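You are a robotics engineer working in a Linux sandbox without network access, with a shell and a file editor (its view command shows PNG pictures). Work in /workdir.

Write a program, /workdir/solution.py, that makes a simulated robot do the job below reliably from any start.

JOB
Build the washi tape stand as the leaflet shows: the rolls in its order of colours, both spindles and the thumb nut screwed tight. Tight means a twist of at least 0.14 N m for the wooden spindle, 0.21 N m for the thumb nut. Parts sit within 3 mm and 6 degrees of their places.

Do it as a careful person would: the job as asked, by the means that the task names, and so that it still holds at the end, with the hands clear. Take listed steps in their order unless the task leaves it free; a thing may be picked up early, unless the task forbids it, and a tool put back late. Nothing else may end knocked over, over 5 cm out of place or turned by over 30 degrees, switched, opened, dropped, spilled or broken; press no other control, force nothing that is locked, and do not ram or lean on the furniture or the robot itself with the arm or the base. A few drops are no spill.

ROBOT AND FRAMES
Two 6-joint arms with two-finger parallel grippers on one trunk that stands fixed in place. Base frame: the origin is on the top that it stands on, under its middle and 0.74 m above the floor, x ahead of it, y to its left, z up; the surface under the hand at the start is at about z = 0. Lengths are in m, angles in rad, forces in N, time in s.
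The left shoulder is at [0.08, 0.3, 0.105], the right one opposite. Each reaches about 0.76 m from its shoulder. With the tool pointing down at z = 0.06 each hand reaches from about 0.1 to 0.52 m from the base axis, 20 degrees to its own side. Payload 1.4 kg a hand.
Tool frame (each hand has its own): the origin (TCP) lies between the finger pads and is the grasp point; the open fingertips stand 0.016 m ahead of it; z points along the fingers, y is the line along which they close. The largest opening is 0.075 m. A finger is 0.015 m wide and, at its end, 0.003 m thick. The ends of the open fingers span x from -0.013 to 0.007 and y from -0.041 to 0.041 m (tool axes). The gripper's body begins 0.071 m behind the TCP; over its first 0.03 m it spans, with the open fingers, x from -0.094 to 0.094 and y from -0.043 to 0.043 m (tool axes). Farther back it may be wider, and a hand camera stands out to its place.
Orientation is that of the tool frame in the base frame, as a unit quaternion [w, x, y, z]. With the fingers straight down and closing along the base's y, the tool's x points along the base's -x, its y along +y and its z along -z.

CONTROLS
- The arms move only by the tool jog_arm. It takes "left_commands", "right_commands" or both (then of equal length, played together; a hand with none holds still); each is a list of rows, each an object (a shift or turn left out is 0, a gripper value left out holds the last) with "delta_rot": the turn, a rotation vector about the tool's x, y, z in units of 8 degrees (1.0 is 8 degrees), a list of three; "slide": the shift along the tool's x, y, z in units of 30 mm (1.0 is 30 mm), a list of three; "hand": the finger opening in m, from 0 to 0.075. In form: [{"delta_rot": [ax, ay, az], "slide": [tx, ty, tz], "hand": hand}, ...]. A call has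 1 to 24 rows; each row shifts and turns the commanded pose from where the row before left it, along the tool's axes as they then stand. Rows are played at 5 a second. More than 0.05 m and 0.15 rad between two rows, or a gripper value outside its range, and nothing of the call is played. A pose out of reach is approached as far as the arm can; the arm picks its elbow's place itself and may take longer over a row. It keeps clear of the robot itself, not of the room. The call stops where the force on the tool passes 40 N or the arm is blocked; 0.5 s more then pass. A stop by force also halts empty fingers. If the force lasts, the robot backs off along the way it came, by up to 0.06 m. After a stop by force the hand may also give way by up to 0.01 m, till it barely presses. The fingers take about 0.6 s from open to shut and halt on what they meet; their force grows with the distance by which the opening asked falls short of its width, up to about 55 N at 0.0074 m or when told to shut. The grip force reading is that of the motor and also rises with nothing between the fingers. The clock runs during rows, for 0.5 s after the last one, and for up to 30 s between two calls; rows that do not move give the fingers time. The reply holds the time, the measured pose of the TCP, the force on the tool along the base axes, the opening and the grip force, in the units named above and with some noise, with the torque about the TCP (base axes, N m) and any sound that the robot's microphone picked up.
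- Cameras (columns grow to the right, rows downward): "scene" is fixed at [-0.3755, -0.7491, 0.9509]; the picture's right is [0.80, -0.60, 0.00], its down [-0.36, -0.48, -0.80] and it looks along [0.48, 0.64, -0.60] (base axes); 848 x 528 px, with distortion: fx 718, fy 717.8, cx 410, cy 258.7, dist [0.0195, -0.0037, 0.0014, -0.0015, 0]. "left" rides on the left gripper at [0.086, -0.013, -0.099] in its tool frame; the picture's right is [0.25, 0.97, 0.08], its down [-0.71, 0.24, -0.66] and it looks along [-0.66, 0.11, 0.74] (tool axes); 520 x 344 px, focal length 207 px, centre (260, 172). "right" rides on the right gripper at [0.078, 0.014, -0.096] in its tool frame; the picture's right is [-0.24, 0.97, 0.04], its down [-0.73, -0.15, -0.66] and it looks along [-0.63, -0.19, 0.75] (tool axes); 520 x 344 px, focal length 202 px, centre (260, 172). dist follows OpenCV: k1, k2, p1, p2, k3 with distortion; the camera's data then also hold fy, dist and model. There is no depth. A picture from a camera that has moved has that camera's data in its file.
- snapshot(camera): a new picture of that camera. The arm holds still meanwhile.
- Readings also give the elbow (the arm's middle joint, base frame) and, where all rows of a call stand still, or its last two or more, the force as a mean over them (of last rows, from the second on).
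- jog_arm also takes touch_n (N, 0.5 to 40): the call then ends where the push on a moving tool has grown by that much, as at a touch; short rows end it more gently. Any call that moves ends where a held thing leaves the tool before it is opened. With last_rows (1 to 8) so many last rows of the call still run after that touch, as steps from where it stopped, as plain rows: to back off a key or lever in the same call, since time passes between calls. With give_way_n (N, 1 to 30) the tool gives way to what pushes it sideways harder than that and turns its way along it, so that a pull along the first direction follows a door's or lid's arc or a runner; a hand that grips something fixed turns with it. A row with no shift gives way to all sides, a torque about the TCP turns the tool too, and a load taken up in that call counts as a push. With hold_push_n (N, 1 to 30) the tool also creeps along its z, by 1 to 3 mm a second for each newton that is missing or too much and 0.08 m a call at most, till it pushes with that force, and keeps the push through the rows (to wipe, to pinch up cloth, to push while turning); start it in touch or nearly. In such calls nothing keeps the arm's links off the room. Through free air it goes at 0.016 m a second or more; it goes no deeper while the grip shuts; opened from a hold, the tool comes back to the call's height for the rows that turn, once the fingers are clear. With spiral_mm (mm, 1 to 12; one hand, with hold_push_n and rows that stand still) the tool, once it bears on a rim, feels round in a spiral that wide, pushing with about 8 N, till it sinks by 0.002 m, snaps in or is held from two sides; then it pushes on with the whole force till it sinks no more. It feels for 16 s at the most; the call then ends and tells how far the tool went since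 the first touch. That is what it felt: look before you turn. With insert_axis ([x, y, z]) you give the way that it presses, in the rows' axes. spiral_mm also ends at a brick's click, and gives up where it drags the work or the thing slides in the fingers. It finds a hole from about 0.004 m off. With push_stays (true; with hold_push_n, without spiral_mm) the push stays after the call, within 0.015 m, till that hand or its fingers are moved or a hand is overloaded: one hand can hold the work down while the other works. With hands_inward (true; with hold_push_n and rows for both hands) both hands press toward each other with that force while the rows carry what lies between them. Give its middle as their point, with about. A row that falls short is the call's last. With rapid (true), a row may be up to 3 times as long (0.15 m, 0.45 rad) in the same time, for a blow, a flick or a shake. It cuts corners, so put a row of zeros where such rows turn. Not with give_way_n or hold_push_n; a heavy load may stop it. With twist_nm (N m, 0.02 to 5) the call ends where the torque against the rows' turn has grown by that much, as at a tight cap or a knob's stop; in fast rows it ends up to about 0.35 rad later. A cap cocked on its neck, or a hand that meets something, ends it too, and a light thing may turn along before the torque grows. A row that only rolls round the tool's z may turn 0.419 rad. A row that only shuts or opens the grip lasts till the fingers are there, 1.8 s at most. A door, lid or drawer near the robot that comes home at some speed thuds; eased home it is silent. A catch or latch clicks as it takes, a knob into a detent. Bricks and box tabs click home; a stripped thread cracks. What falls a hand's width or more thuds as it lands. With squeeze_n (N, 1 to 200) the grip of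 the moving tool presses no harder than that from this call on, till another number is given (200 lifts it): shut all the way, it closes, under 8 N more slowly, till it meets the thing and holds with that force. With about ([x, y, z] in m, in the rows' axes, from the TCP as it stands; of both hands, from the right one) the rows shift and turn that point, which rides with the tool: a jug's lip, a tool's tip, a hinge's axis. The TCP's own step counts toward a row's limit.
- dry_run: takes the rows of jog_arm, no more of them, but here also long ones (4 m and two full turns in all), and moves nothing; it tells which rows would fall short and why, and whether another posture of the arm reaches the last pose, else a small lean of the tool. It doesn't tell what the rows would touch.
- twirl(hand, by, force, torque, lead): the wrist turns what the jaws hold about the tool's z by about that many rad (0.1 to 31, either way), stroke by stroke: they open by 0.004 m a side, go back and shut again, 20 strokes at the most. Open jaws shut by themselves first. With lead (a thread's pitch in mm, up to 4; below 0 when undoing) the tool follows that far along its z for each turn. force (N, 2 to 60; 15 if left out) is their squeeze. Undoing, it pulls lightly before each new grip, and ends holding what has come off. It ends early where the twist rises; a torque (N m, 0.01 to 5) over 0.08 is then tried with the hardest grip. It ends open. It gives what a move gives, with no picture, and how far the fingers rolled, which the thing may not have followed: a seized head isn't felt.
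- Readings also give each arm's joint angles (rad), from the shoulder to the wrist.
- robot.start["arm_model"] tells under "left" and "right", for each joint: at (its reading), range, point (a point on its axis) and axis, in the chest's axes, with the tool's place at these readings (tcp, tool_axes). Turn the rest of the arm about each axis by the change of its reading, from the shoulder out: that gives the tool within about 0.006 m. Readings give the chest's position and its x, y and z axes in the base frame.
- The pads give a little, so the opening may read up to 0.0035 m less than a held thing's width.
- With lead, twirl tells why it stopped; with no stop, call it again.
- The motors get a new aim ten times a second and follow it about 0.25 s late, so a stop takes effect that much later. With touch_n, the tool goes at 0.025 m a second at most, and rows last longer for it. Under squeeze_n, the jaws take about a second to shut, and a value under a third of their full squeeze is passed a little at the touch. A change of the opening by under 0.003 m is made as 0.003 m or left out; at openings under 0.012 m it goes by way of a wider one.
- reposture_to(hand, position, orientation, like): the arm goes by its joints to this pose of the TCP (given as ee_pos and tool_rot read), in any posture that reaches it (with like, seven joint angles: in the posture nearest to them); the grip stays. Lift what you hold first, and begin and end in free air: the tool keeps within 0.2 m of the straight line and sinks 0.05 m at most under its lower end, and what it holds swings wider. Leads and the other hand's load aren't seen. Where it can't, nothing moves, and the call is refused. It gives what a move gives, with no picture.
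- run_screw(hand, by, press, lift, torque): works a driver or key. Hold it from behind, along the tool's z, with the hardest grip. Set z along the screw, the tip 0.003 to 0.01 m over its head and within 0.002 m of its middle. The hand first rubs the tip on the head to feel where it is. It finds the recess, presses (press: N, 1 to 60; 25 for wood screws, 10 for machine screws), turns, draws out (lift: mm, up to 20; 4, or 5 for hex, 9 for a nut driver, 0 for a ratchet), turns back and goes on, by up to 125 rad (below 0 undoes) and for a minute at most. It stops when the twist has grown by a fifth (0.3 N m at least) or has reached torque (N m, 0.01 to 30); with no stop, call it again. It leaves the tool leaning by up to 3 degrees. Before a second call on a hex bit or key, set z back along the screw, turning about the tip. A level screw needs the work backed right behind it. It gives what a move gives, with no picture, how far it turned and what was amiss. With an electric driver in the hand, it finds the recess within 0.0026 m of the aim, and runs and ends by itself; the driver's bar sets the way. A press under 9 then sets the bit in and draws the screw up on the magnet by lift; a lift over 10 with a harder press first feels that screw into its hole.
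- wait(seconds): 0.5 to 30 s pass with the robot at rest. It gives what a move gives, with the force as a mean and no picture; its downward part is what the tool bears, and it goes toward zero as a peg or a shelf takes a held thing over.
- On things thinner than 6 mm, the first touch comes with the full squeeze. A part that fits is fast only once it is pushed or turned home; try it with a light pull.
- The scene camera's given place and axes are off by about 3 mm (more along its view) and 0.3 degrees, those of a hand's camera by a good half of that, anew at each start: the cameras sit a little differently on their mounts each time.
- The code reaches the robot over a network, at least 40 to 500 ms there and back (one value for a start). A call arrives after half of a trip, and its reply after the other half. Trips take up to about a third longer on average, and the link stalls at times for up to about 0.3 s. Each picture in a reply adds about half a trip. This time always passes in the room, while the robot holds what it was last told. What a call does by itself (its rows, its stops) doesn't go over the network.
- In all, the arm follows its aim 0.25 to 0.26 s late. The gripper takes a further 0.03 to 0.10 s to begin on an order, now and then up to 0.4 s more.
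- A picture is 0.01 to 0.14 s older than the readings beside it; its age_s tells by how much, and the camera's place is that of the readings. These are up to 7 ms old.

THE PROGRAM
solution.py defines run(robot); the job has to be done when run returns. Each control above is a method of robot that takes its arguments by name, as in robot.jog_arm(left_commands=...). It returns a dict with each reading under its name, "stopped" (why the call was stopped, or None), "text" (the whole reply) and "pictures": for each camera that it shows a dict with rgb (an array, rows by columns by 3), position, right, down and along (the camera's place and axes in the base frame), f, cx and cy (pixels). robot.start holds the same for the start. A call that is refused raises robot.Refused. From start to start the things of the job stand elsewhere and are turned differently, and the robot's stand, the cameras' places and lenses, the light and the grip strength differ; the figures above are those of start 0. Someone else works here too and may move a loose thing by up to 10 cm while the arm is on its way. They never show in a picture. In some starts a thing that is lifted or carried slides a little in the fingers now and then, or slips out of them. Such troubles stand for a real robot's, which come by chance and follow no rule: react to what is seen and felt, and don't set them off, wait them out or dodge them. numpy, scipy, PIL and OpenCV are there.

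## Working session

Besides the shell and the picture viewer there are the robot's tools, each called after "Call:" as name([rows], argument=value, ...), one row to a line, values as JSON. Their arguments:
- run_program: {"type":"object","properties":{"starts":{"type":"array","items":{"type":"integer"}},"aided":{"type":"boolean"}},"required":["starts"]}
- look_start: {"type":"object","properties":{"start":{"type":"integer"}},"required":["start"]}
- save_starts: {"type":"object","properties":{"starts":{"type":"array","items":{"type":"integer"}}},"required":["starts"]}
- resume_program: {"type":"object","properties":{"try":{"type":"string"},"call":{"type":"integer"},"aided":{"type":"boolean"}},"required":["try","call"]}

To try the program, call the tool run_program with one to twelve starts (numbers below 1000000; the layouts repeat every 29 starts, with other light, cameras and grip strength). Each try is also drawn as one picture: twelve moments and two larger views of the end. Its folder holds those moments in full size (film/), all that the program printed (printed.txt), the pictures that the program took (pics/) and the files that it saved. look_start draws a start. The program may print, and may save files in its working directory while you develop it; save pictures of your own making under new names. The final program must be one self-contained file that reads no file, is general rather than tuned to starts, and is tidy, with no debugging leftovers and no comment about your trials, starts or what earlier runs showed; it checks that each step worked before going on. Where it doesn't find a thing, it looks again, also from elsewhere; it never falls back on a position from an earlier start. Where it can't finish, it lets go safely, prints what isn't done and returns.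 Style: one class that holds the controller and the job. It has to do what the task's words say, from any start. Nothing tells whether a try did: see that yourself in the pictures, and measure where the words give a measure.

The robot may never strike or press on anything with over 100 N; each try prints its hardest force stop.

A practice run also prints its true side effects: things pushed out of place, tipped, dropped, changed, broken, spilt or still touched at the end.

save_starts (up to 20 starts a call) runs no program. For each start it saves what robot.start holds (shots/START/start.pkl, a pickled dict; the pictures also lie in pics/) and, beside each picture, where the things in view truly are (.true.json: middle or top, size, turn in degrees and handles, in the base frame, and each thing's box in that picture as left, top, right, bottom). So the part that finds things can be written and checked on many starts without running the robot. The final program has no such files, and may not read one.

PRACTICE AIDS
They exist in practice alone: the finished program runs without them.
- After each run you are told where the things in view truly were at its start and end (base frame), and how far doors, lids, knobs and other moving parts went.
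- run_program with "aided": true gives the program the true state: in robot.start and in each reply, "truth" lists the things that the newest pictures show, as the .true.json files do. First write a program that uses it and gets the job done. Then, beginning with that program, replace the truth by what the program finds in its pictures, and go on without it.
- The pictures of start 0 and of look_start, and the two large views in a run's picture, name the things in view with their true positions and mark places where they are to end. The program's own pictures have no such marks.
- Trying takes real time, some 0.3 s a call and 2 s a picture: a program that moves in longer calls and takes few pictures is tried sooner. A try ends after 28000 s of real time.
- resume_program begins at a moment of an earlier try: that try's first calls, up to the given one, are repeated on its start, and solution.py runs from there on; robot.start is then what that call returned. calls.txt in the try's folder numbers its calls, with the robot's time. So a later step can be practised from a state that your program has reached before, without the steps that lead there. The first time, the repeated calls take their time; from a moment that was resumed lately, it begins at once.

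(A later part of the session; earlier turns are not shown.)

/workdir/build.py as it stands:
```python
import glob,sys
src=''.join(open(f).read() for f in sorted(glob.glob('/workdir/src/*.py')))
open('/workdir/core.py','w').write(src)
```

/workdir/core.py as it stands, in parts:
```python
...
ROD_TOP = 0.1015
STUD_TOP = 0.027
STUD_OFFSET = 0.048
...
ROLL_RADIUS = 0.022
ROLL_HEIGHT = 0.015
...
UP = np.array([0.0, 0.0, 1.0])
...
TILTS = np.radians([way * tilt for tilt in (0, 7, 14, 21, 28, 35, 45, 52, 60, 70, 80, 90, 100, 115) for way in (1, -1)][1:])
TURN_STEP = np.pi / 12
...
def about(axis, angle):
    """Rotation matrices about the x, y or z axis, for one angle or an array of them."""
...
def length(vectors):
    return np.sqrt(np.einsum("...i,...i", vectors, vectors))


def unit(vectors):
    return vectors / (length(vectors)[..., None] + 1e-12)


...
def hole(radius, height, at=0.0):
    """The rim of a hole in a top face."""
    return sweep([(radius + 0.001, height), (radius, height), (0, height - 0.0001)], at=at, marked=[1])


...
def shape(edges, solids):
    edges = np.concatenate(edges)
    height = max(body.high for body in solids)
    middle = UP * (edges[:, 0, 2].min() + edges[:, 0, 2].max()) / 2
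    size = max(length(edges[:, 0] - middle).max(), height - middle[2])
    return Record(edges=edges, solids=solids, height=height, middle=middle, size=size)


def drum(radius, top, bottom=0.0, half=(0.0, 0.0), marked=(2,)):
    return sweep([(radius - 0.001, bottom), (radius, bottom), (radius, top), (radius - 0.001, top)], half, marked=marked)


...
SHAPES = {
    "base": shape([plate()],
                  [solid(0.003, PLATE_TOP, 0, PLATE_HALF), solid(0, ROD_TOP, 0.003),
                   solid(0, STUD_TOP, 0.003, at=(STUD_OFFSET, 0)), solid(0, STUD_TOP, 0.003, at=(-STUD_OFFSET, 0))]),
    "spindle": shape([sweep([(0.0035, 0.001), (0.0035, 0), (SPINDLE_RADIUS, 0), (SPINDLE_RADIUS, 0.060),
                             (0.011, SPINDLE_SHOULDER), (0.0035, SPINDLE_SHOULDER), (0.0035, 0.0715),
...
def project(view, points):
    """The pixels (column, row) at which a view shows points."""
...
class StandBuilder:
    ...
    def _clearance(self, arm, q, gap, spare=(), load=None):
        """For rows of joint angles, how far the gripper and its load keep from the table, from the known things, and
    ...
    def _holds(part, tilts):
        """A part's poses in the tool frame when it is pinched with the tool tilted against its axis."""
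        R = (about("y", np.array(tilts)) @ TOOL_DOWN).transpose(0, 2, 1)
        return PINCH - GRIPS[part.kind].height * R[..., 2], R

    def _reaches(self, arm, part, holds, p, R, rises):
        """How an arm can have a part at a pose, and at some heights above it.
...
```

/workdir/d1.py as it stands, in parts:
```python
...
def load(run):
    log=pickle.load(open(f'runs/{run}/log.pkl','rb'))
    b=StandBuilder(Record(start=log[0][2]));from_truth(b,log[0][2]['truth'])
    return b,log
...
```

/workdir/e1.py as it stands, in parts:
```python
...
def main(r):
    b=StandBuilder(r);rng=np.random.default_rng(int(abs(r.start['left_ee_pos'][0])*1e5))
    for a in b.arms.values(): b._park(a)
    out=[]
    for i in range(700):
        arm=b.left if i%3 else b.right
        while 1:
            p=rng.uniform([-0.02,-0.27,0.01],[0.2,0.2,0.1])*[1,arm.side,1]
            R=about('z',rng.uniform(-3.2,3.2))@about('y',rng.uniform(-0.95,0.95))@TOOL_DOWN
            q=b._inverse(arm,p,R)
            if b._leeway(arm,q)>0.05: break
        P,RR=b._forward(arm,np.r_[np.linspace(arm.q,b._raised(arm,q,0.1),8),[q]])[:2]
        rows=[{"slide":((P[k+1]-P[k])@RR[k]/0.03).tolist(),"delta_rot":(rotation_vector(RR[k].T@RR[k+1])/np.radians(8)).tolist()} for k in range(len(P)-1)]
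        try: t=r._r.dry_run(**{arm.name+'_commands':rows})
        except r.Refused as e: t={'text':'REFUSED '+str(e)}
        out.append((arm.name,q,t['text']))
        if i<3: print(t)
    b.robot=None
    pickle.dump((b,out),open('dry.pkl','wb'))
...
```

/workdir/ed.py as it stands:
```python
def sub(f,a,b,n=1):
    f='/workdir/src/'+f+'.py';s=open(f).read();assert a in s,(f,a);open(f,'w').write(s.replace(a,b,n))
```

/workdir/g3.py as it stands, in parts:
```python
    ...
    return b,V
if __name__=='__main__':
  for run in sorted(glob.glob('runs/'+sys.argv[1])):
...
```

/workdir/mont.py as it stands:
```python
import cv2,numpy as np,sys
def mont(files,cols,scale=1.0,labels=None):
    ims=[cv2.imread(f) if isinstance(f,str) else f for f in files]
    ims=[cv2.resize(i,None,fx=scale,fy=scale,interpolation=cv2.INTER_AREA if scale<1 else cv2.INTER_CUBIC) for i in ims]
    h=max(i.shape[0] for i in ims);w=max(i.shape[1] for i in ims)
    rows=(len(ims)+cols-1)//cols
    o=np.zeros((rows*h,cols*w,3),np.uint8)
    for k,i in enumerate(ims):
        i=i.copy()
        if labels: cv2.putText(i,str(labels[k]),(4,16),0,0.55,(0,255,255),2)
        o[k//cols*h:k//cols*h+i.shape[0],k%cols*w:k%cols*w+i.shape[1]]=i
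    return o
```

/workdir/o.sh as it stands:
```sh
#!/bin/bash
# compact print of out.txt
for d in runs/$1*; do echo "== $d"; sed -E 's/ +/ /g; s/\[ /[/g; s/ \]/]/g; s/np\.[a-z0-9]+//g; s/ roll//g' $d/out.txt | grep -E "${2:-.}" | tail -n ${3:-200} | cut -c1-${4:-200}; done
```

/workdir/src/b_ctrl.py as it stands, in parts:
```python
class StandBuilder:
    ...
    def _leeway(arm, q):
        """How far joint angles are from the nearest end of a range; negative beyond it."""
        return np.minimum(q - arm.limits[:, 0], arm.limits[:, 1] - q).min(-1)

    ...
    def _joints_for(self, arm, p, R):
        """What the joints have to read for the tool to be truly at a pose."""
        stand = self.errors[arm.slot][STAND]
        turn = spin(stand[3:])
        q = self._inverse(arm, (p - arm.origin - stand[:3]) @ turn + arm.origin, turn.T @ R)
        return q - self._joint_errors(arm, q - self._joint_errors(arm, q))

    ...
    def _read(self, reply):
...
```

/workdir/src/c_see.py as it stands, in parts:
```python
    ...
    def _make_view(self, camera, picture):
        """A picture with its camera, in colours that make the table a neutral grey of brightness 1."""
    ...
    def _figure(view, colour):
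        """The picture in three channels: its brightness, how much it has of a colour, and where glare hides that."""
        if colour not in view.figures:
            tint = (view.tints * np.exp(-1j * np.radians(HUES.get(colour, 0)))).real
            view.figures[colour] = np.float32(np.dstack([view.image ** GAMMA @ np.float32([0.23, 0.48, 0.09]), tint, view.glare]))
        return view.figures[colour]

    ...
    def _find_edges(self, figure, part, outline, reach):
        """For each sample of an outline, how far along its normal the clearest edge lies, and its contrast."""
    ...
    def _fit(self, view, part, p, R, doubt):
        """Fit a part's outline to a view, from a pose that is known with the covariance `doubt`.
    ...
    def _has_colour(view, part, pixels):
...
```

View /workdir/tmp/m1.jpg

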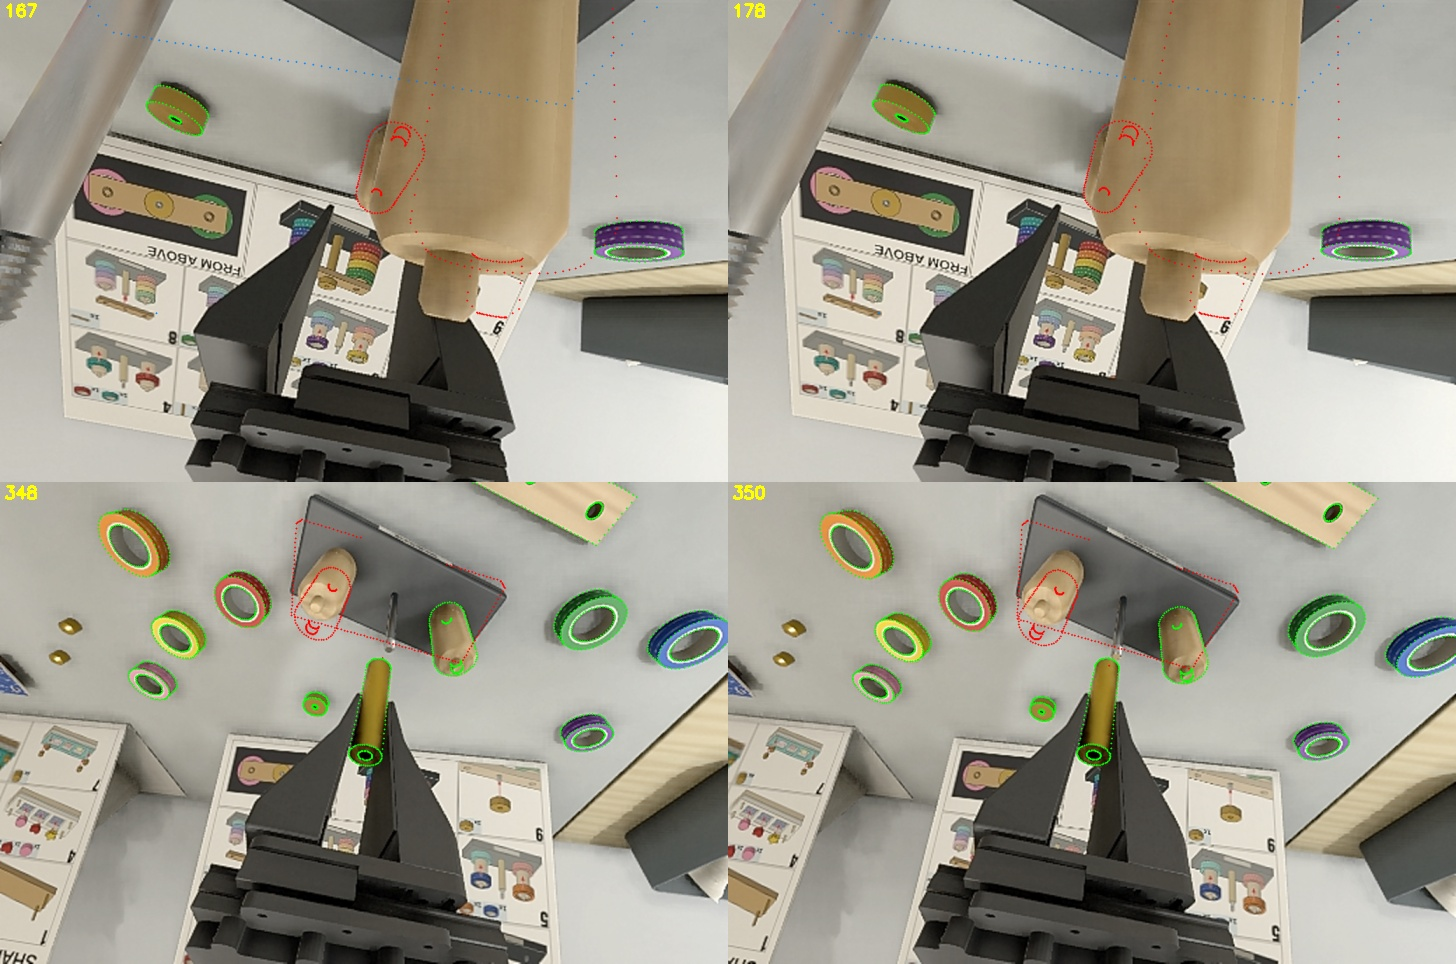

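```bash
cd /workdir && ./o.sh 017_start111 'stroke|tighten|screw|SETB' 200 120 | sed -E 's/^#[0-9]+ //; s/lag [-0-9.]+ //; s/\[[^]]*\] \(T/(T/' | awk '{printf "%s | ", $0} NR%2==0{print ""}'; grep -h 'held' runs/017_start111/out.txt runs/017_start104/out.txt | sed -E 's/.*held ([^ ]+) .*/\1/' | sort | uniq -c | tr '\n' ' ' | tr -s ' '
```

```text
== runs/017_start111 | 122s screw left 0.00 150.00 | 
130s stroke 0.42 z 23.17 twist 0.04 (T [296.0 391.0 18.0] 96 0) | 138s stroke 0.83 z 22.62 twist 0.03 (T [296.0 391.0 18.0] -53 0) | 
146s stroke 1.25 z 22.17 twist 0.08 (T [296.0 391.0 18.0] 157 0) | 154s stroke 1.67 z 21.81 twist 0.05 (T [296.0 391.0 17.0] 7 0) | 
162s stroke 2.08 z 21.30 twist 0.09 (T [296.0 391.0 17.0] -142 0) | 170s stroke 2.50 z 20.78 twist 0.06 (T [296.0 391.0 16.0] 69 0) | 
178s stroke 2.92 z 20.29 twist 0.05 (T [296.0 391.0 16.0] -81 0) | 186s stroke 3.33 z 19.88 twist 0.06 (T [296.0 391.0 16.0] 130 0) | 
194s stroke 3.75 z 19.36 twist 0.06 (T [296.0 391.0 15.0] -20 0) | 202s stroke 4.17 z 18.96 twist 0.04 (T [296.0 391.0 15.0] -169 0) | 
210s stroke 4.58 z 18.48 twist 0.04 (T [296.0 391.0 14.0] 42 0) | 218s stroke 5.00 z 18.18 twist 0.06 (T [295.0 391.0 14.0] -107 0) | 
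227s stroke 5.42 z 18.00 twist 0.03 (T [295.0 391.0 13.0] 103 0) | 235s stroke 5.83 z 18.00 twist 0.34 (T [295.0 391.0 13.0] 21 0) | 
240s tighten 0.27 [-1.3 -1.7 -0.5]  | 242s tighten 0.40 [-1.4 1.0 1.4]  | 
243s tighten 0.55 [-0.30 0.50 -1.00]  | 244s tighten 0.39 [0.80 -0.60 0.30]  | 
246s tighten 0.31 [-1.9 0.1 1.1]  | 247s tighten 0.41 [-3.2 0.3 0.1]  | 
344s screw left -7.00 150.00 | 351s stroke 0.42 z 23.74 twist 0.05 (T [332.0 302.0 18.0] -12 0) | 
359s stroke 0.83 z 22.82 twist 0.07 (T [332.0 302.0 18.0] -162 0) | 367s stroke 1.25 z 22.23 twist 0.09 (T [332.0 302.0 18.0] 49 0) | 
375s stroke 1.67 z 21.67 twist 0.08 (T [332.0 302.0 17.0] -100 0) | 383s stroke 2.08 z 21.10 twist -0.03 (T [332.0 302.0 17.0] 110 0) | 
391s stroke 2.50 z 20.63 twist 0.06 (T [332.0 302.0 16.0] -39 0) | 399s stroke 2.92 z 20.10 twist 0.04 (T [332.0 302.0 16.0] 172 0) | 
407s stroke 3.33 z 19.50 twist 0.06 (T [332.0 302.0 16.0] 22 0) | 415s stroke 3.75 z 19.02 twist 0.05 (T [332.0 302.0 15.0] -127 0) | 
423s stroke 4.17 z 18.59 twist 0.04 (T [332.0 302.0 15.0] 83 0) | 431s stroke 4.58 z 18.08 twist 0.04 (T [332.0 302.0 14.0] -67 0) | 
439s stroke 5.00 z 18.00 twist 0.03 (T [332.0 301.0 14.0] 144 0) | 447s stroke 5.42 z 18.00 twist 0.07 (T [331.0 301.0 13.0] -6 0) | 
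455s stroke 5.83 z 18.00 twist 0.36 (T [331.0 301.0 13.0] -108 0) | 460s tighten 0.30 [0.5 -2.2 3.2]  | 
462s tighten 0.39 [-0.5 -1.9 4.0]  | 463s tighten 0.63 [-0.5 -2.5 3.4]  | 
465s tighten 0.48 [-0.2 -2.0 2.1]  | 466s tighten 0.29 [-0.8 -1.5 1.7]  | 
468s tighten 0.44 [0.0 -1.1 1.6]  | 851s screw left 0.00 225.00 | 
862s stroke 0.63 z 98.85 twist 0.06 (T [313.0 346.0 93.0] 114 0) | 872s stroke 1.25 z 98.33 twist 0.06 (T [314.0 346.0 92.0] -112 0) | 
882s stroke 1.88 z 97.58 twist 0.08 (T [314.0 346.0 91.0] 24 0) | 892s stroke 2.50 z 97.06 twist 0.04 (T [314.0 346.0 91.0] 157 0) | 
902s stroke 3.13 z 96.32 twist 0.05 (T [314.0 346.0 90.0] -68 0) | 913s stroke 3.75 z 95.50 twist 0.07 (T [314.0 346.0 90.0] 67 0) | 
923s stroke 4.38 z 95.08 twist 0.05 (T [314.0 346.0 89.0] -159 0) | 933s stroke 5.00 z 94.53 twist 0.01 (T [314.0 346.0 88.0] -24 0) | 
943s stroke 5.63 z 93.90 twist 0.05 (T [314.0 346.0 88.0] 111 0) | 953s stroke 6.25 z 93.29 twist 0.15 (T [314.0 346.0 88.0] 32 0) | 
962s SETBACK the left arm was stopped: stopped in row 8 (left hand): the held thing left the tool; the commanded po | 964s screw left 7.00 240.00 | 
974s stroke 0.67 z 92.90 twist 0.41 (T [313.0 346.0 88.0] 31 0) | 980s tighten 0.18 [-0.8 -1.2 0.3]  | 
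982s tighten 0.36 [0.4 1.9 2.8]  | 983s tighten 0.58 [-2.5 0.2 -1.5]  | 
985s tighten 0.22 [1.0 0.8 3.1]  | 986s tighten 0.40 [3.9 1.9 2.8]  | 
988s tighten 0.25 [-2.4 1.7 0.6]  | 997s stroke 1.33 z 92.71 twist 0.30 (T [314.0 346.0 88.0] 10 0) | 
1003s tighten 0.50 [0.5 0.0 1.3]  | 1005s tighten 0.25 [-1.9 0.4 0.2]  | 
1006s tighten 0.37 [-1.3 0.9 -0.1]  | 1008s tighten 0.29 [3.1 3.1 3.6]  | 
1009s tighten 0.29 [-0.40 -0.50 0.40]  | 1011s tighten 0.42 [1.3 0.4 1.8]  | 
 1 0.00 1 0.36 1 0.37 1 0.38 2 0.39 1 0.41 2 0.43 1 0.44 2 0.45 2 0.46 1 0.49 2 0.56 2 0.59 2 0.60 1 0.61 1 0.62 1 0.66 1 0.68 3 0.69 3 0.70 1 0.71 2 0.72 2 0.73 3 0.74 1 0.75 4 0.76 2 0.77 4 0.78 6 0.79 4 0.80 6 0.81 4 0.82 5 0.83 1 0.84 3 0.85 1 0.86 3 0.87 2 0.88 2 0.89 3 0.90 5 0.91 1 0.92 3 0.93 4 0.95 2 0.96 1 0.97 1 0.98 2 thing 
```

```bash
cd /workdir && grep -h "stopped in row" runs/017_start111/out.txt | head -1 | cut -c1-400; for r in 111 104; do grep -E 'STEP|held 0\.[0-6]|held None' runs/017_start$r/out.txt | sed -E 's/ look.*held//; s/ \[.*//; s/ [0-9]+s//; s/== STEP//' | tr '\n' ' '; echo; done; ./o.sh 017_start111 'look|STEP' 400 120 | grep -v '()' | sed -E 's/held.*//' | cut -c1-90 | head -50 | tr '\n' '|'
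```

```text
TEXT 655 ['stopped in row 8 (left hand): the held thing left the tool; the commanded pose is now the measured one']
#29  spindle 1 #146  spindle 2 #287  brass tube #299  0.68 #309  red roll #332  teal roll #342  0.59 #343  0.56 #345  0.66 #353  orange roll #376  blue roll #389  0.60 #391  0.62 #398  yellow roll #421  purple roll #432  0.60 #433  0.56 #443  green roll #464  pink roll #477  0.44 #478  0.46 #480  0.69 #487  keeper bar #512  thumb nut #525  0.69 
#33  spindle 1 #165  spindle 2 #336  brass tube #368  red roll #396  teal roll #562  0.49 #563  0.46 #565  0.43 #574  0.36 #575  0.38 #577  0.39 #586  0.45 #587  0.43 #589  0.45 #614  orange roll #636  blue roll #662  0.61 #664  0.59 #675  0.37 #676  0.39 #678  0.41 #694  yellow roll #716  purple roll #728  0.00 #737  green roll #757  pink roll #770  0.69 #783  keeper bar #806  thumb nut 
== runs/017_start111|#29 52s == STEP spindle 1|#33 72s look 5 base 0.48 ((base 0.48) (red 0.00))|#41 84s look 3 base None ((thumb 0.00)) |#146 250s == STEP spindle 2|#165 284s look 6 base 1.00 ((teal 0.00))|#167 285s look 6 base 0.84 ((thumb 0.53))|#176 297s look 7 base 0.62 ((teal 0.00)) |#238 395s look 7 base 0.91 ((brass 0.00))|#287 470s == STEP brass tube|#309 497s == STEP red|#332 522s == STEP teal|#342 536s look 10 base 0.98 ((teal 0.59)) |#343 536s look 10 base 0.98 ((teal 0.56)) |#353 549s == STEP orange|#376 575s == STEP blue|#378 579s look 5 base 0.90 ((spindle 0.60))|#380 580s look 4 base 0.87 ((spindle 0.58))|#398 602s look 11 base 0.93 ((spindle 0.60))|#398 602s == STEP yellow|#421 628s look 10 base 0.95 ((spindle 0.57) (spindle 0.57))|#421 628s == STEP purple|#423 631s look 4 base 0.90 ((spindle 0.52))|#432 641s look 9 base 0.93 ((spindle 0.57) (purple 0.60)) |#433 641s look 9 base 0.91 ((spindle 0.54) (purple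 0.56)) |#435 642s look 10 base 0.93 ((spindle 0.51) (spindle 0.52)) |#443 651s look 10 base 0.91 ((blue 0.58) (spindle 0.58))|#443 651s == STEP green|#455 665s look 10 base 0.97 ((spindle 0.56)) |#457 666s look 10 base 0.98 ((spindle 0.54)) |#464 674s look 11 base 0.97 ((spindle 0.54))|#464 674s == STEP pink|#477 688s look 6 base 0.98 ((yellow 0.58) (spindle 0.58) (brass 0.53) (pink 0.44)) |#478 688s look 7 base 0.98 ((spindle 0.59) (brass 0.53) (pink 0.46)) |#480 690s look 7 base 0.96 ((purple 0.58) (brass 0.54)) |#487 696s look 8 base 0.98 ((brass 0.53) (spindle 0.55))|#487 696s == STEP keeper bar|#491 701s look 3 base 0.59 ((base 0.59))|#512 721s == STEP thumb nut|#525 739s look 5 base 0.96 ((red 0.00)) |#527 741s look 5 base 0.95 ((red 0.00)) |#541 764s look 5 base 0.97 ((red 0.00)) |#559 789s look 5 base 0.95 ((red 0.00)) |#575 812s look 5 base 0.95 ((red 0.00)) |#600 853s look 8 base 0.94 ((yellow 0.54) (purple 0.56) (blue 0.57) (brass 0.00))|#603 856s look 4 base 0.95 ((purple 0.00))|#608 867s look 4 base 0.95 ((purple 0.41))|#613 877s look 4 base 0.95 ((purple 0.32))|#618 887s look 4 base 0.95 ((purple 0.00))|#623 897s look 4 base 0.95 ((purple 0.26))|
```

```bash
cd /workdir && cat > ov.py <<'EOF'
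"""overlay of believed poses on logged looks: ov.py 'run:n,n run:n' cols scale [x0 y0 x1 y1] """
import sys,glob,pickle
from dev import *
from mont import mont
ims=[];names=[];box=list(map(int,sys.argv[4:8])) or [0,0,520,344]
kind=lambda n:'roll' if 'roll' in n else 'spindle' if 'spindle' in n else n.split()[-1]
for item in sys.argv[1].split():
  run,ns=item.split(':');ns=eval('['+ns+']');run=glob.glob('runs/'+run+'*')[0]
  log=pickle.load(open(run+'/log.pkl','rb'));base,S=pickle.load(open(run+'/states.pkl','rb'))
  for n,p,R,gap,poses,seen,sc in S:
    if n not in ns: continue
    pic=list(log[n-base][2]['pictures'].values())[0];im=cv2.imdecode(pic['rgb'],1)[...,::-1].copy()
    im=(255*(cv2.resize(im,None,fx=2,fy=2,interpolation=cv2.INTER_CUBIC)/255.)**0.75).astype(np.uint8)
    v=Record(p=p,R=R,dist=None,focal=np.array([pic['f']]*2),centre=np.array([pic['cx'],pic['cy']])-.5)
    for name,(pp,RR) in poses.items():
        e=SHAPES[kind(name)].edges
        f=np.einsum("nij,nj->ni", e[:, 2:4], (p - pp) @ RR - e[:, 0]) > 0
        P=e[(f[:,0]!=f[:,1])|(f[:,0]&e[:,4].any(1)),0]
        if name=='base': P=np.r_[P,[[0,0,ROD_TOP],[STUD_OFFSET,0,STUD_TOP],[-STUD_OFFSET,0,STUD_TOP]]]
        elif seen.get(name) is None: continue
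        P=P@RR.T+pp;P=P[(P-p)@R[:,2]>0.02]
        col={True:(0,255,0),False:(0,0,255),None:(255,128,0)}[seen.get(name)]
        for u in project(v,P): cv2.circle(im,tuple(np.clip(u*2+.5,-9,2000).astype(int).tolist()),0,col,-1)
    ims.append(im[2*box[1]:2*box[3],2*box[0]:2*box[2]]);names.append(run[-3:]+':'+str(n))
cv2.imwrite('tmp/m1.jpg',mont(ims,int(sys.argv[2]),float(sys.argv[3]),names))
EOF
export OMP_NUM_THREADS=1 OPENBLAS_NUM_THREADS=1; python3 ov.py '017_start111:343,433,478,487 017_start104:575,676,728,783' 4 0.8 120 60 360 260
```

```text
(no output)
```

View /workdir/tmp/m1.jpg

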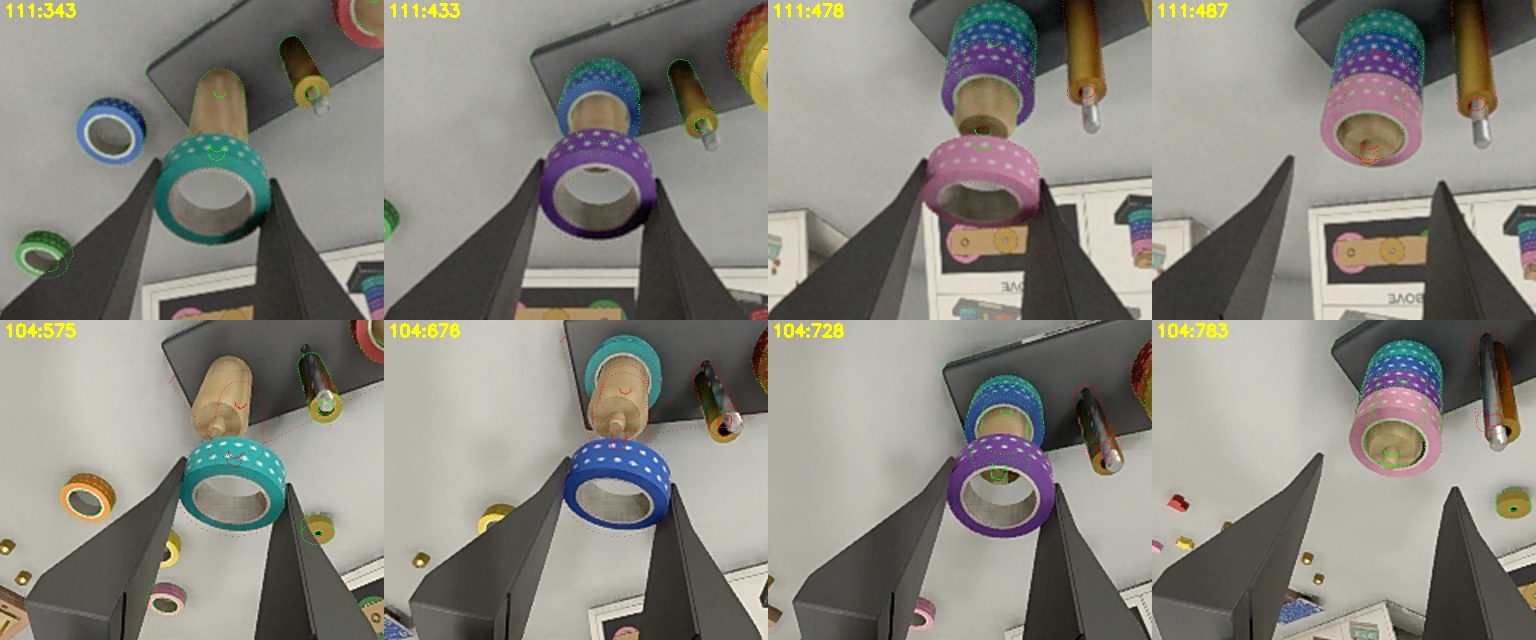

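```bash
cd /workdir && cat > rp.py <<'EOF'
"""replay of logged looks"""
import glob,functools
from dev import *
from mont import mont
@functools.lru_cache(3)
def load(run):
    run=glob.glob('runs/'+run+'*')[0]
    log=pickle.load(open(run+'/log.pkl','rb'));base,S=pickle.load(open(run+'/states.pkl','rb'))
    return run,log,base,{s[0]:s for s in S}
def dec(pic): return dict(pic,rgb=cv2.imdecode(pic['rgb'],1))
@functools.lru_cache(3)
def builder(run):
    run,log,base,S=load(run)
    n,b=pickle.load(open(sorted(glob.glob(run+'/ck_*.pkl'))[0],'rb'))
    for part in b.parts: part.shape=SHAPES[part.kind]
    return b
def replay(run,n):
    b=builder(run);run,log,base,S=load(run)
    _,p,R,gap,poses,seen,sc=S[n]
    k=n-base
    while 'left_ee_pos' not in log[k][2]: k-=1
    b._read(log[k][2])
    (cam,pic),=log[n-base][2]['pictures'].items()
    for part in b.parts:
        part.carrier=None;part.p,part.R=poses.get(part.name,(None,np.eye(3)))
    v=b._make_view(cam,dec(pic));v.p,v.R=p,R
    return b,v,sc
def draw(v,fits,box,z=3):
    im=(255*np.clip(v.image*0.7,0,1)**0.8).astype(np.uint8)[...,::-1]
    im=cv2.resize(im,None,fx=z,fy=z,interpolation=cv2.INTER_CUBIC)
    for f in fits:
        if f:
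            o,good=f.dbg
            for u,g in zip(o.pixels,good): cv2.circle(im,tuple((u*z+z/2).astype(int).tolist()),1,(0,255,0) if g else (0,0,255),-1)
    return im[z*box[1]:z*box[3],z*box[0]:z*box[2]]
if __name__=='__main__':
    ims=[];names=[]
    for item in sys.argv[1].split():
        run,n,key=item.split(':');b,v,sc=replay(run,int(n))
        P=[p for p in b.parts if key in p.name]
        fits=[b._fit(v,p,p.p,p.R,np.diag([.001,.001,.001,.02,.02,.02])**2) for p in P]
        c=np.clip(project(v,P[0].p+P[0].R@P[0].shape.middle).astype(int),65,[455,279]).tolist()
        ims.append(draw(v,fits,[c[0]-65,c[1]-65,c[0]+65,c[1]+65]));names.append(n+' '+' '.join('%.2f'%f.score for f in fits if f))
    cv2.imwrite('tmp/m1.jpg',mont(ims,min(4,len(ims)),1,names))
EOF
export OMP_NUM_THREADS=1 OPENBLAS_NUM_THREADS=1; python3 rp.py '017_start111:343:teal 017_start111:433:purple 017_start111:478:pink 017_start104:728:purple 017_start111:487:tube 017_start111:33:base 017_start111:491:base 017_start111:299:tube'
```

```text
(no output)
```

View /workdir/tmp/m1.jpg

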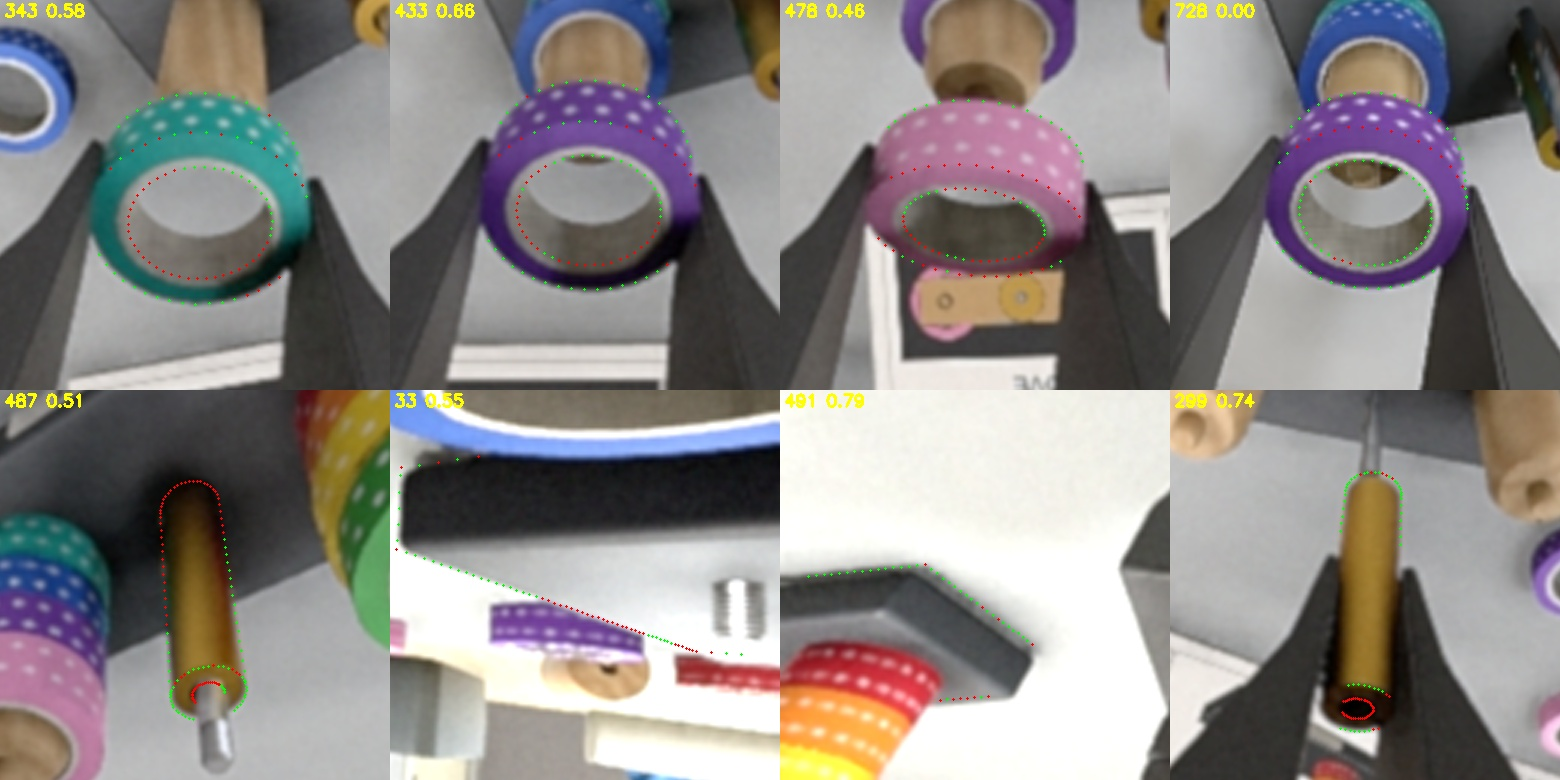

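```bash
cd /workdir && export OMP_NUM_THREADS=1 OPENBLAS_NUM_THREADS=1; python3 - <<'EOF'
from ed import sub
sub('a_head','''def solid(low''','''def border(radius, height):
    """The circle in a top face at which a part's colour ends. It is marked twice over, and counts as silhouette."""
    return hole(radius, height) * np.c_[[1, 1, 1, 1, 2]]


def solid(low''')
sub('a_head','[drum(ROLL_RADIUS, ROLL_HEIGHT), hole(0.0144, ROLL_HEIGHT)]','[drum(ROLL_RADIUS, ROLL_HEIGHT, marked=()), border(CORE_RADIUS, ROLL_HEIGHT)]')
sub('a_head','ROLL_HEIGHT = 0.015\n','ROLL_HEIGHT = 0.015\nCORE_RADIUS = 0.017\n')
sub('c_see','''        normals = unit(stretch''','''        silhouette |= length(edges[:, 4]) > 1.5
        normals = unit(stretch''')
sub('c_see','''        if not good.any() or not self._has_colour(view, part, (outline.pixels - 1.5 * outline.normals)[good]):''','''        inside = (outline.pixels - 1.5 * outline.normals)[good & outline.silhouette]
        if not len(inside) or not self._has_colour(view, part, inside):''')
EOF
python3 build.py; cat > e4.py <<'EOF'
from rp import *
for run in ('017_start111','017_start104'):
    S=load(run)[3];rows=[];scs=[]
    for n in list(S)[::3]:
        b,v,sc=replay(run,n)
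        for part in b.rolls.values():
            if sc.get(part.name,0)<0.4: continue
            f=b._fit(v,part,part.p,part.R,np.diag([.001,.001,.0005,.01,.01,.01])**2)
            if not f: continue
            o,good=f.dbg;d=length(part.p-v.p);scs.append((d,sc[part.name],f.score))
            off,dr=b._find_edges(b._figure(v,part.colour),part,o,2.0)
            ring=length(o.points[:,:2])<0.019
            if ring.sum()>40 and f.share>0.9: rows.append((d,np.median(off[ring&(dr>.05)]),np.median(off[~ring&(dr>.05)])))
    rows=np.array(rows);scs=np.array(scs)
    for lo,hi in((0,.15),(.15,.2),(.2,.26),(.26,.35),(.35,1)):
        m=(rows[:,0]>lo)&(rows[:,0]<hi);k=(scs[:,0]>lo)&(scs[:,0]<hi);print(run,lo,m.sum(),np.nanmedian(rows[m],0),np.percentile(scs[k,1:],[5,50],axis=0).T.ravel())
EOF
python3 e4.py; python3 rp.py '017_start111:343:teal 017_start111:433:purple 017_start111:478:pink 017_start104:728:purple'
```

```text
017_start111 0 1 [0.15 1.07 0.09] [0.56 0.91 0.79 0.88]
017_start111 0.15 12 [ 0.19  0.72 -0.05] [0.66 0.95 0.78 0.96]
017_start111 0.2 10 [0.23 0.41 0.01] [0.79 0.95 0.7  0.96]
017_start111 0.26 21 [ 0.29  0.11 -0.15] [0.92 0.98 0.87 0.99]
017_start111 0.35 20 [ 0.39  0.04 -0.21] [0.91 0.98 0.76 0.95]
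017_start104 0 0 [nan nan nan] [0.43 0.78 0.46 0.99]
017_start104 0.15 8 [0.16 0.55 0.12] [0.67 0.89 0.85 0.97]
017_start104 0.2 13 [ 0.22  0.44 -0.1 ] [0.76 0.96 0.84 0.96]
017_start104 0.26 43 [ 0.31  0.2  -0.08] [0.95 0.98 0.81 0.97]
017_start104 0.35 13 [ 0.41  0.66 -0.04] [0.95 0.98 0.88 0.97]
numpy/lib/_nanfunctions_impl.py:1214: RuntimeWarning: Mean of empty slice
  return np.nanmean(a, axis, out=out, keepdims=keepdims)
```

View /workdir/tmp/m1.jpg

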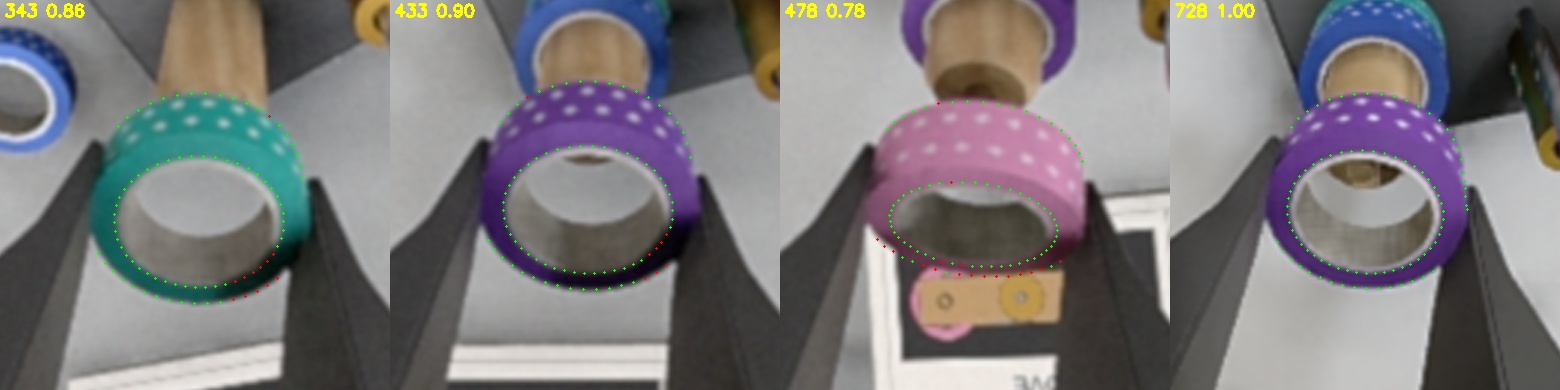

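```bash
cd /workdir && sed -i 's/CORE_RADIUS = 0.017/CORE_RADIUS = 0.0165/' src/a_head.py && python3 build.py; cat g9.py; cat g8.py | head -40; ls tmp/b_*; ls shots/15/pics; python3 - <<'EOF'
import cv2,glob,numpy as np
a=cv2.imread(glob.glob('/workdir/shots/15/pics/*scene.png')[0]);l=cv2.imread(glob.glob('/workdir/shots/15/pics/*left.png')[0])
cv2.imwrite('/workdir/tmp/m1.jpg',np.hstack([a,cv2.resize(l,(798,528))]))
EOF
```

```text
# planning feasibility for all layouts, from the truth
from dev import *
from d1 import from_truth
from tr import truth
StandBuilder.say=lambda *a:None
for i in eval(sys.argv[1]):
    s=pickle.load(open(f'shots/{i}/start.pkl','rb'));b=StandBuilder(Record(start=s,dry=True));from_truth(b,truth(i));b.floor=0;b.build()
    far=max((p.p+p.shape.edges[:,0]@p.R.T)[:,0].max() for p in b._known_parts());ym=max(p.p[1] for p in b._known_parts())
    b.wall[:]=far+0.015;b.bare=(TABLE[...,0]<far)&(TABLE[...,1]<ym+0.05)&(TABLE[...,1]>ym-0.6)|(b._room(TABLE)<0.014)
    if os.path.exists(f'tmp/b_{i+87}.pkl'): c=pickle.load(open(f'tmp/b_{i+87}.pkl','rb'));b.bare=c.bare;b.wall=np.where(c.wall>0.411,c.wall,0.5)
    o=[];t=time.time()
    for part,seat in b.steps:
        w=part.name[:3]+':'
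        for k in range(4):
            if part.p is None: break
            pl=b._plan(part,seat)
            if np.isinf(pl.cost): w+='XXX';break
            w+=pl.arm.name[0].upper()+'%d'%np.degrees(np.arccos(np.clip(-pl.R[:,2]@part.R[:,2],-1,1))).round()
            if pl.stop is None:
                if seat.twist: r=b._seat_reaches(pl.arm,part,b._holds(part,TILTS),seat,seat.z+.006);w+='s%d'%np.degrees(r.stroke.ravel()[r.cost.argmin()])
                break
            b._rest(part,*pl.stop)
        part.p,part.R,part.carrier=np.array([seat.x,0,seat.z]),np.eye(3),b.base
        if not w.endswith((':L0',':L7',':L14')): o.append(w)
    print(i,'%.0fs'%(time.time()-t),*o,flush=True)
from g3 import *
StandBuilder.say=lambda *a:None
run='runs/'+sys.argv[1];st=int(run.split('start')[1]);T=tpos(st);b,V=survey(run);o=[]
for part in b.parts:
    if part.p is None or b._evidence(part,part.p,part.R,V)<0.5:
        ok=b._find(part,V,0.3);o.append('%s %.1f %s'%(part.name[:4],max([c[0] for c in b.debug]+[0]),err(T,part,part.p,part.R) if ok else None))
b.debug=[];ok=b._read_label(V);t=time.time();b._map_table(V)
print(st,' '.join(o),ok,int(np.degrees(wrap(heading(b.base.R[:,0])-np.radians(T['base'][0]['yaw'])))),'%.1f'%(time.time()-t))
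im=np.clip(sample(V[0].image,project(V[0],TABLE))[...,::-1]*150,0,255).astype(np.uint8);im[b.bare,1]=np.minimum(im[b.bare,1].astype(int)+40,255)
im[np.minimum(((b.wall-TABLE[0,0,0])/CELL).astype(int),len(im)-1),np.arange(im.shape[1])]=(0,0,255)
cv2.imwrite(f'tmp/map_{st}.png',im[::-1,::-1])
b.robot=None;pickle.dump(b,open(f'tmp/b_{st}.pkl','wb'))
tmp/b_100.pkl
tmp/b_101.pkl
tmp/b_102.pkl
tmp/b_103.pkl
tmp/b_104.pkl
tmp/b_105.pkl
tmp/b_106.pkl
tmp/b_107.pkl
tmp/b_108.pkl
tmp/b_109.pkl
tmp/b_110.pkl
tmp/b_111.pkl
000_left.json
000_left.png
000_left.true.json
000_right.json
000_right.png
000_right.true.json
000_scene.json
000_scene.png
000_scene.true.json
```

View /workdir/tmp/m1.jpg

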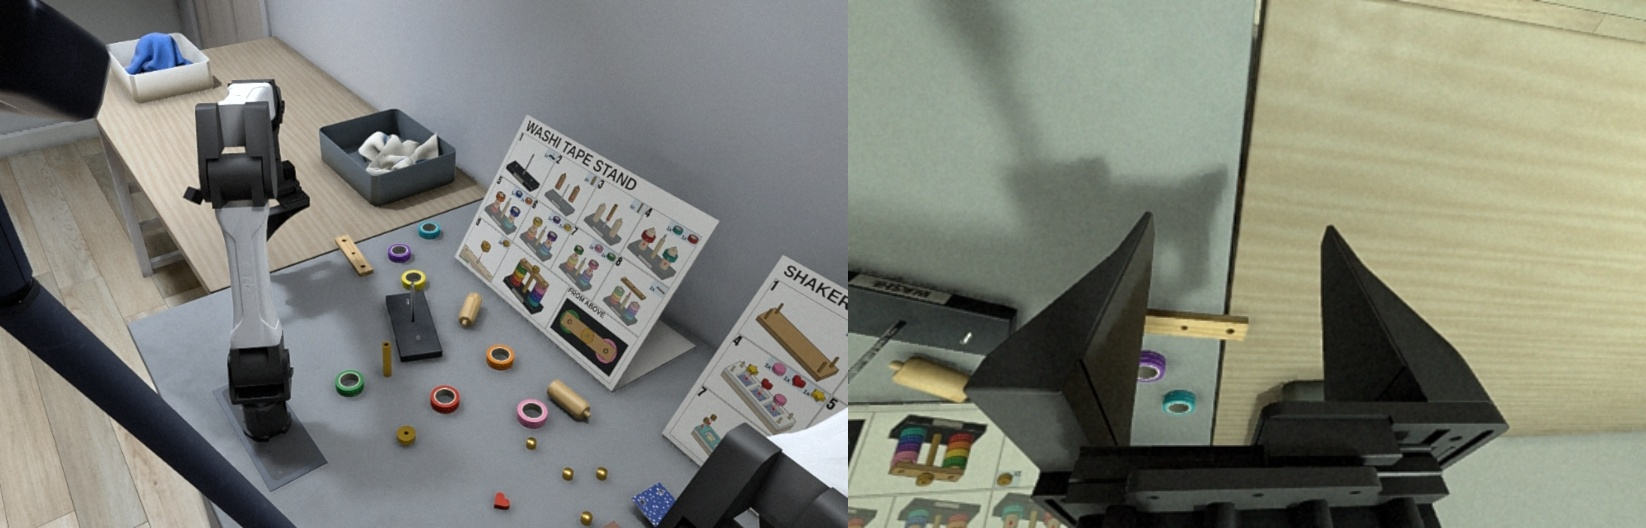

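```bash
cd /workdir && export OMP_NUM_THREADS=1 OPENBLAS_NUM_THREADS=1; python3 - <<'EOF'
from dev import *
b=pickle.load(open('tmp/b_102.pkl','rb'))
print((b.wall[::4]*1e3).round().astype(int));part=b.rolls['teal'];print(part.p*1e3)
h=b._holds(part,TILTS)
print(b._reaches(b.left,part,h,part.p,part.R,(0,.035)).cost.min(1)[:13])
b.wall[:]=0.7
print(b._reaches(b.left,part,h,part.p,part.R,(0,.035)).cost.min(1)[:13])
from mont import mont
cv2.imwrite('tmp/m1.jpg',mont([cv2.resize(cv2.imread(f'tmp/map_{i}.png'),None,fx=2,fy=2) for i in (102,100,109)],3,1,['102','100','109']))
EOF
```

```text
[410 410 410 514 514 514 410 410 410 410 410 410 410 410 410 410 410 410 518 518 518 538 682 682 682 682 526 518 518 514 514 510 510 510 514 514 514 514 514 518 518 518 518 522 518 514 514 518 518 522 522 522 522 530
 558 582 602 630 654 682 682 682 462 462 462]
[544.33 588.02  -0.07]
[inf inf inf inf inf inf inf inf inf inf inf inf inf]
[inf inf inf inf inf inf inf inf inf inf inf inf inf]
```

View /workdir/tmp/m1.jpg

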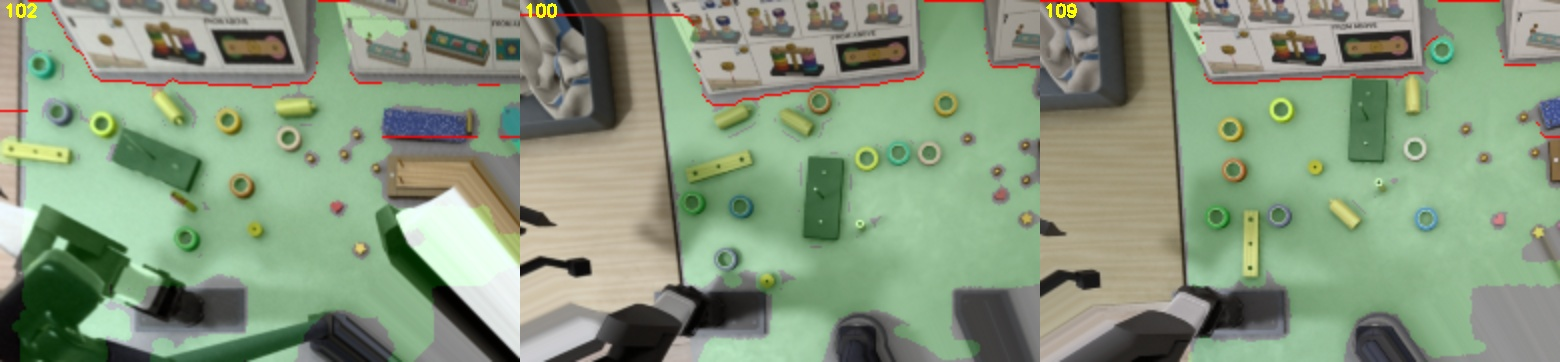

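```bash
cd /workdir && export OMP_NUM_THREADS=1 OPENBLAS_NUM_THREADS=1; python3 - <<'EOF'
from dev import *
b=pickle.load(open('tmp/b_102.pkl','rb'));arm=b.left;b.floor=0
part=b.rolls['teal'];holds=b._holds(part,TILTS);p,R=part.p,part.R
for w in (0,1):
  if w: b.wall[:]=0.7
  turns = about("z", np.arange(0, 6.28, TURN_STEP))
  tool_R = R @ turns @ holds[1].transpose(0, 2, 1)[:, None]
  tool_p = p - (tool_R @ holds[0][:, None, :, None])[..., 0]
  q = b._joints_for(arm, tool_p + np.array([0,.035])[:, None, None, None] * UP, tool_R)
  lee=b._leeway(arm,q).min(0)
  for t in range(13):
    ok=lee[t]>0.03
    if ok.any():
        c=b._clearance(arm,q[0,t][ok],0.058,spare=[part]);print(int(np.degrees(TILTS[t]).round()),ok.sum(),c.max(1)*1e3)
EOF
```

```text
-28 5 [  0.44 -50.46 -16.52]
35 1 [  1.89 -69.25 -37.48]
-35 7 [  0.16 -24.1  -15.71]
45 1 [-11.67 -77.71 -51.67]
-45 8 [ -4.31  -2.38 -17.32]
-28 5 [  0.44  25.   -16.52]
35 1 [  1.89  25.   -37.48]
-35 7 [  0.16  25.   -15.71]
45 1 [-11.67  25.   -51.67]
-45 8 [ -4.31  24.66 -17.32]
```

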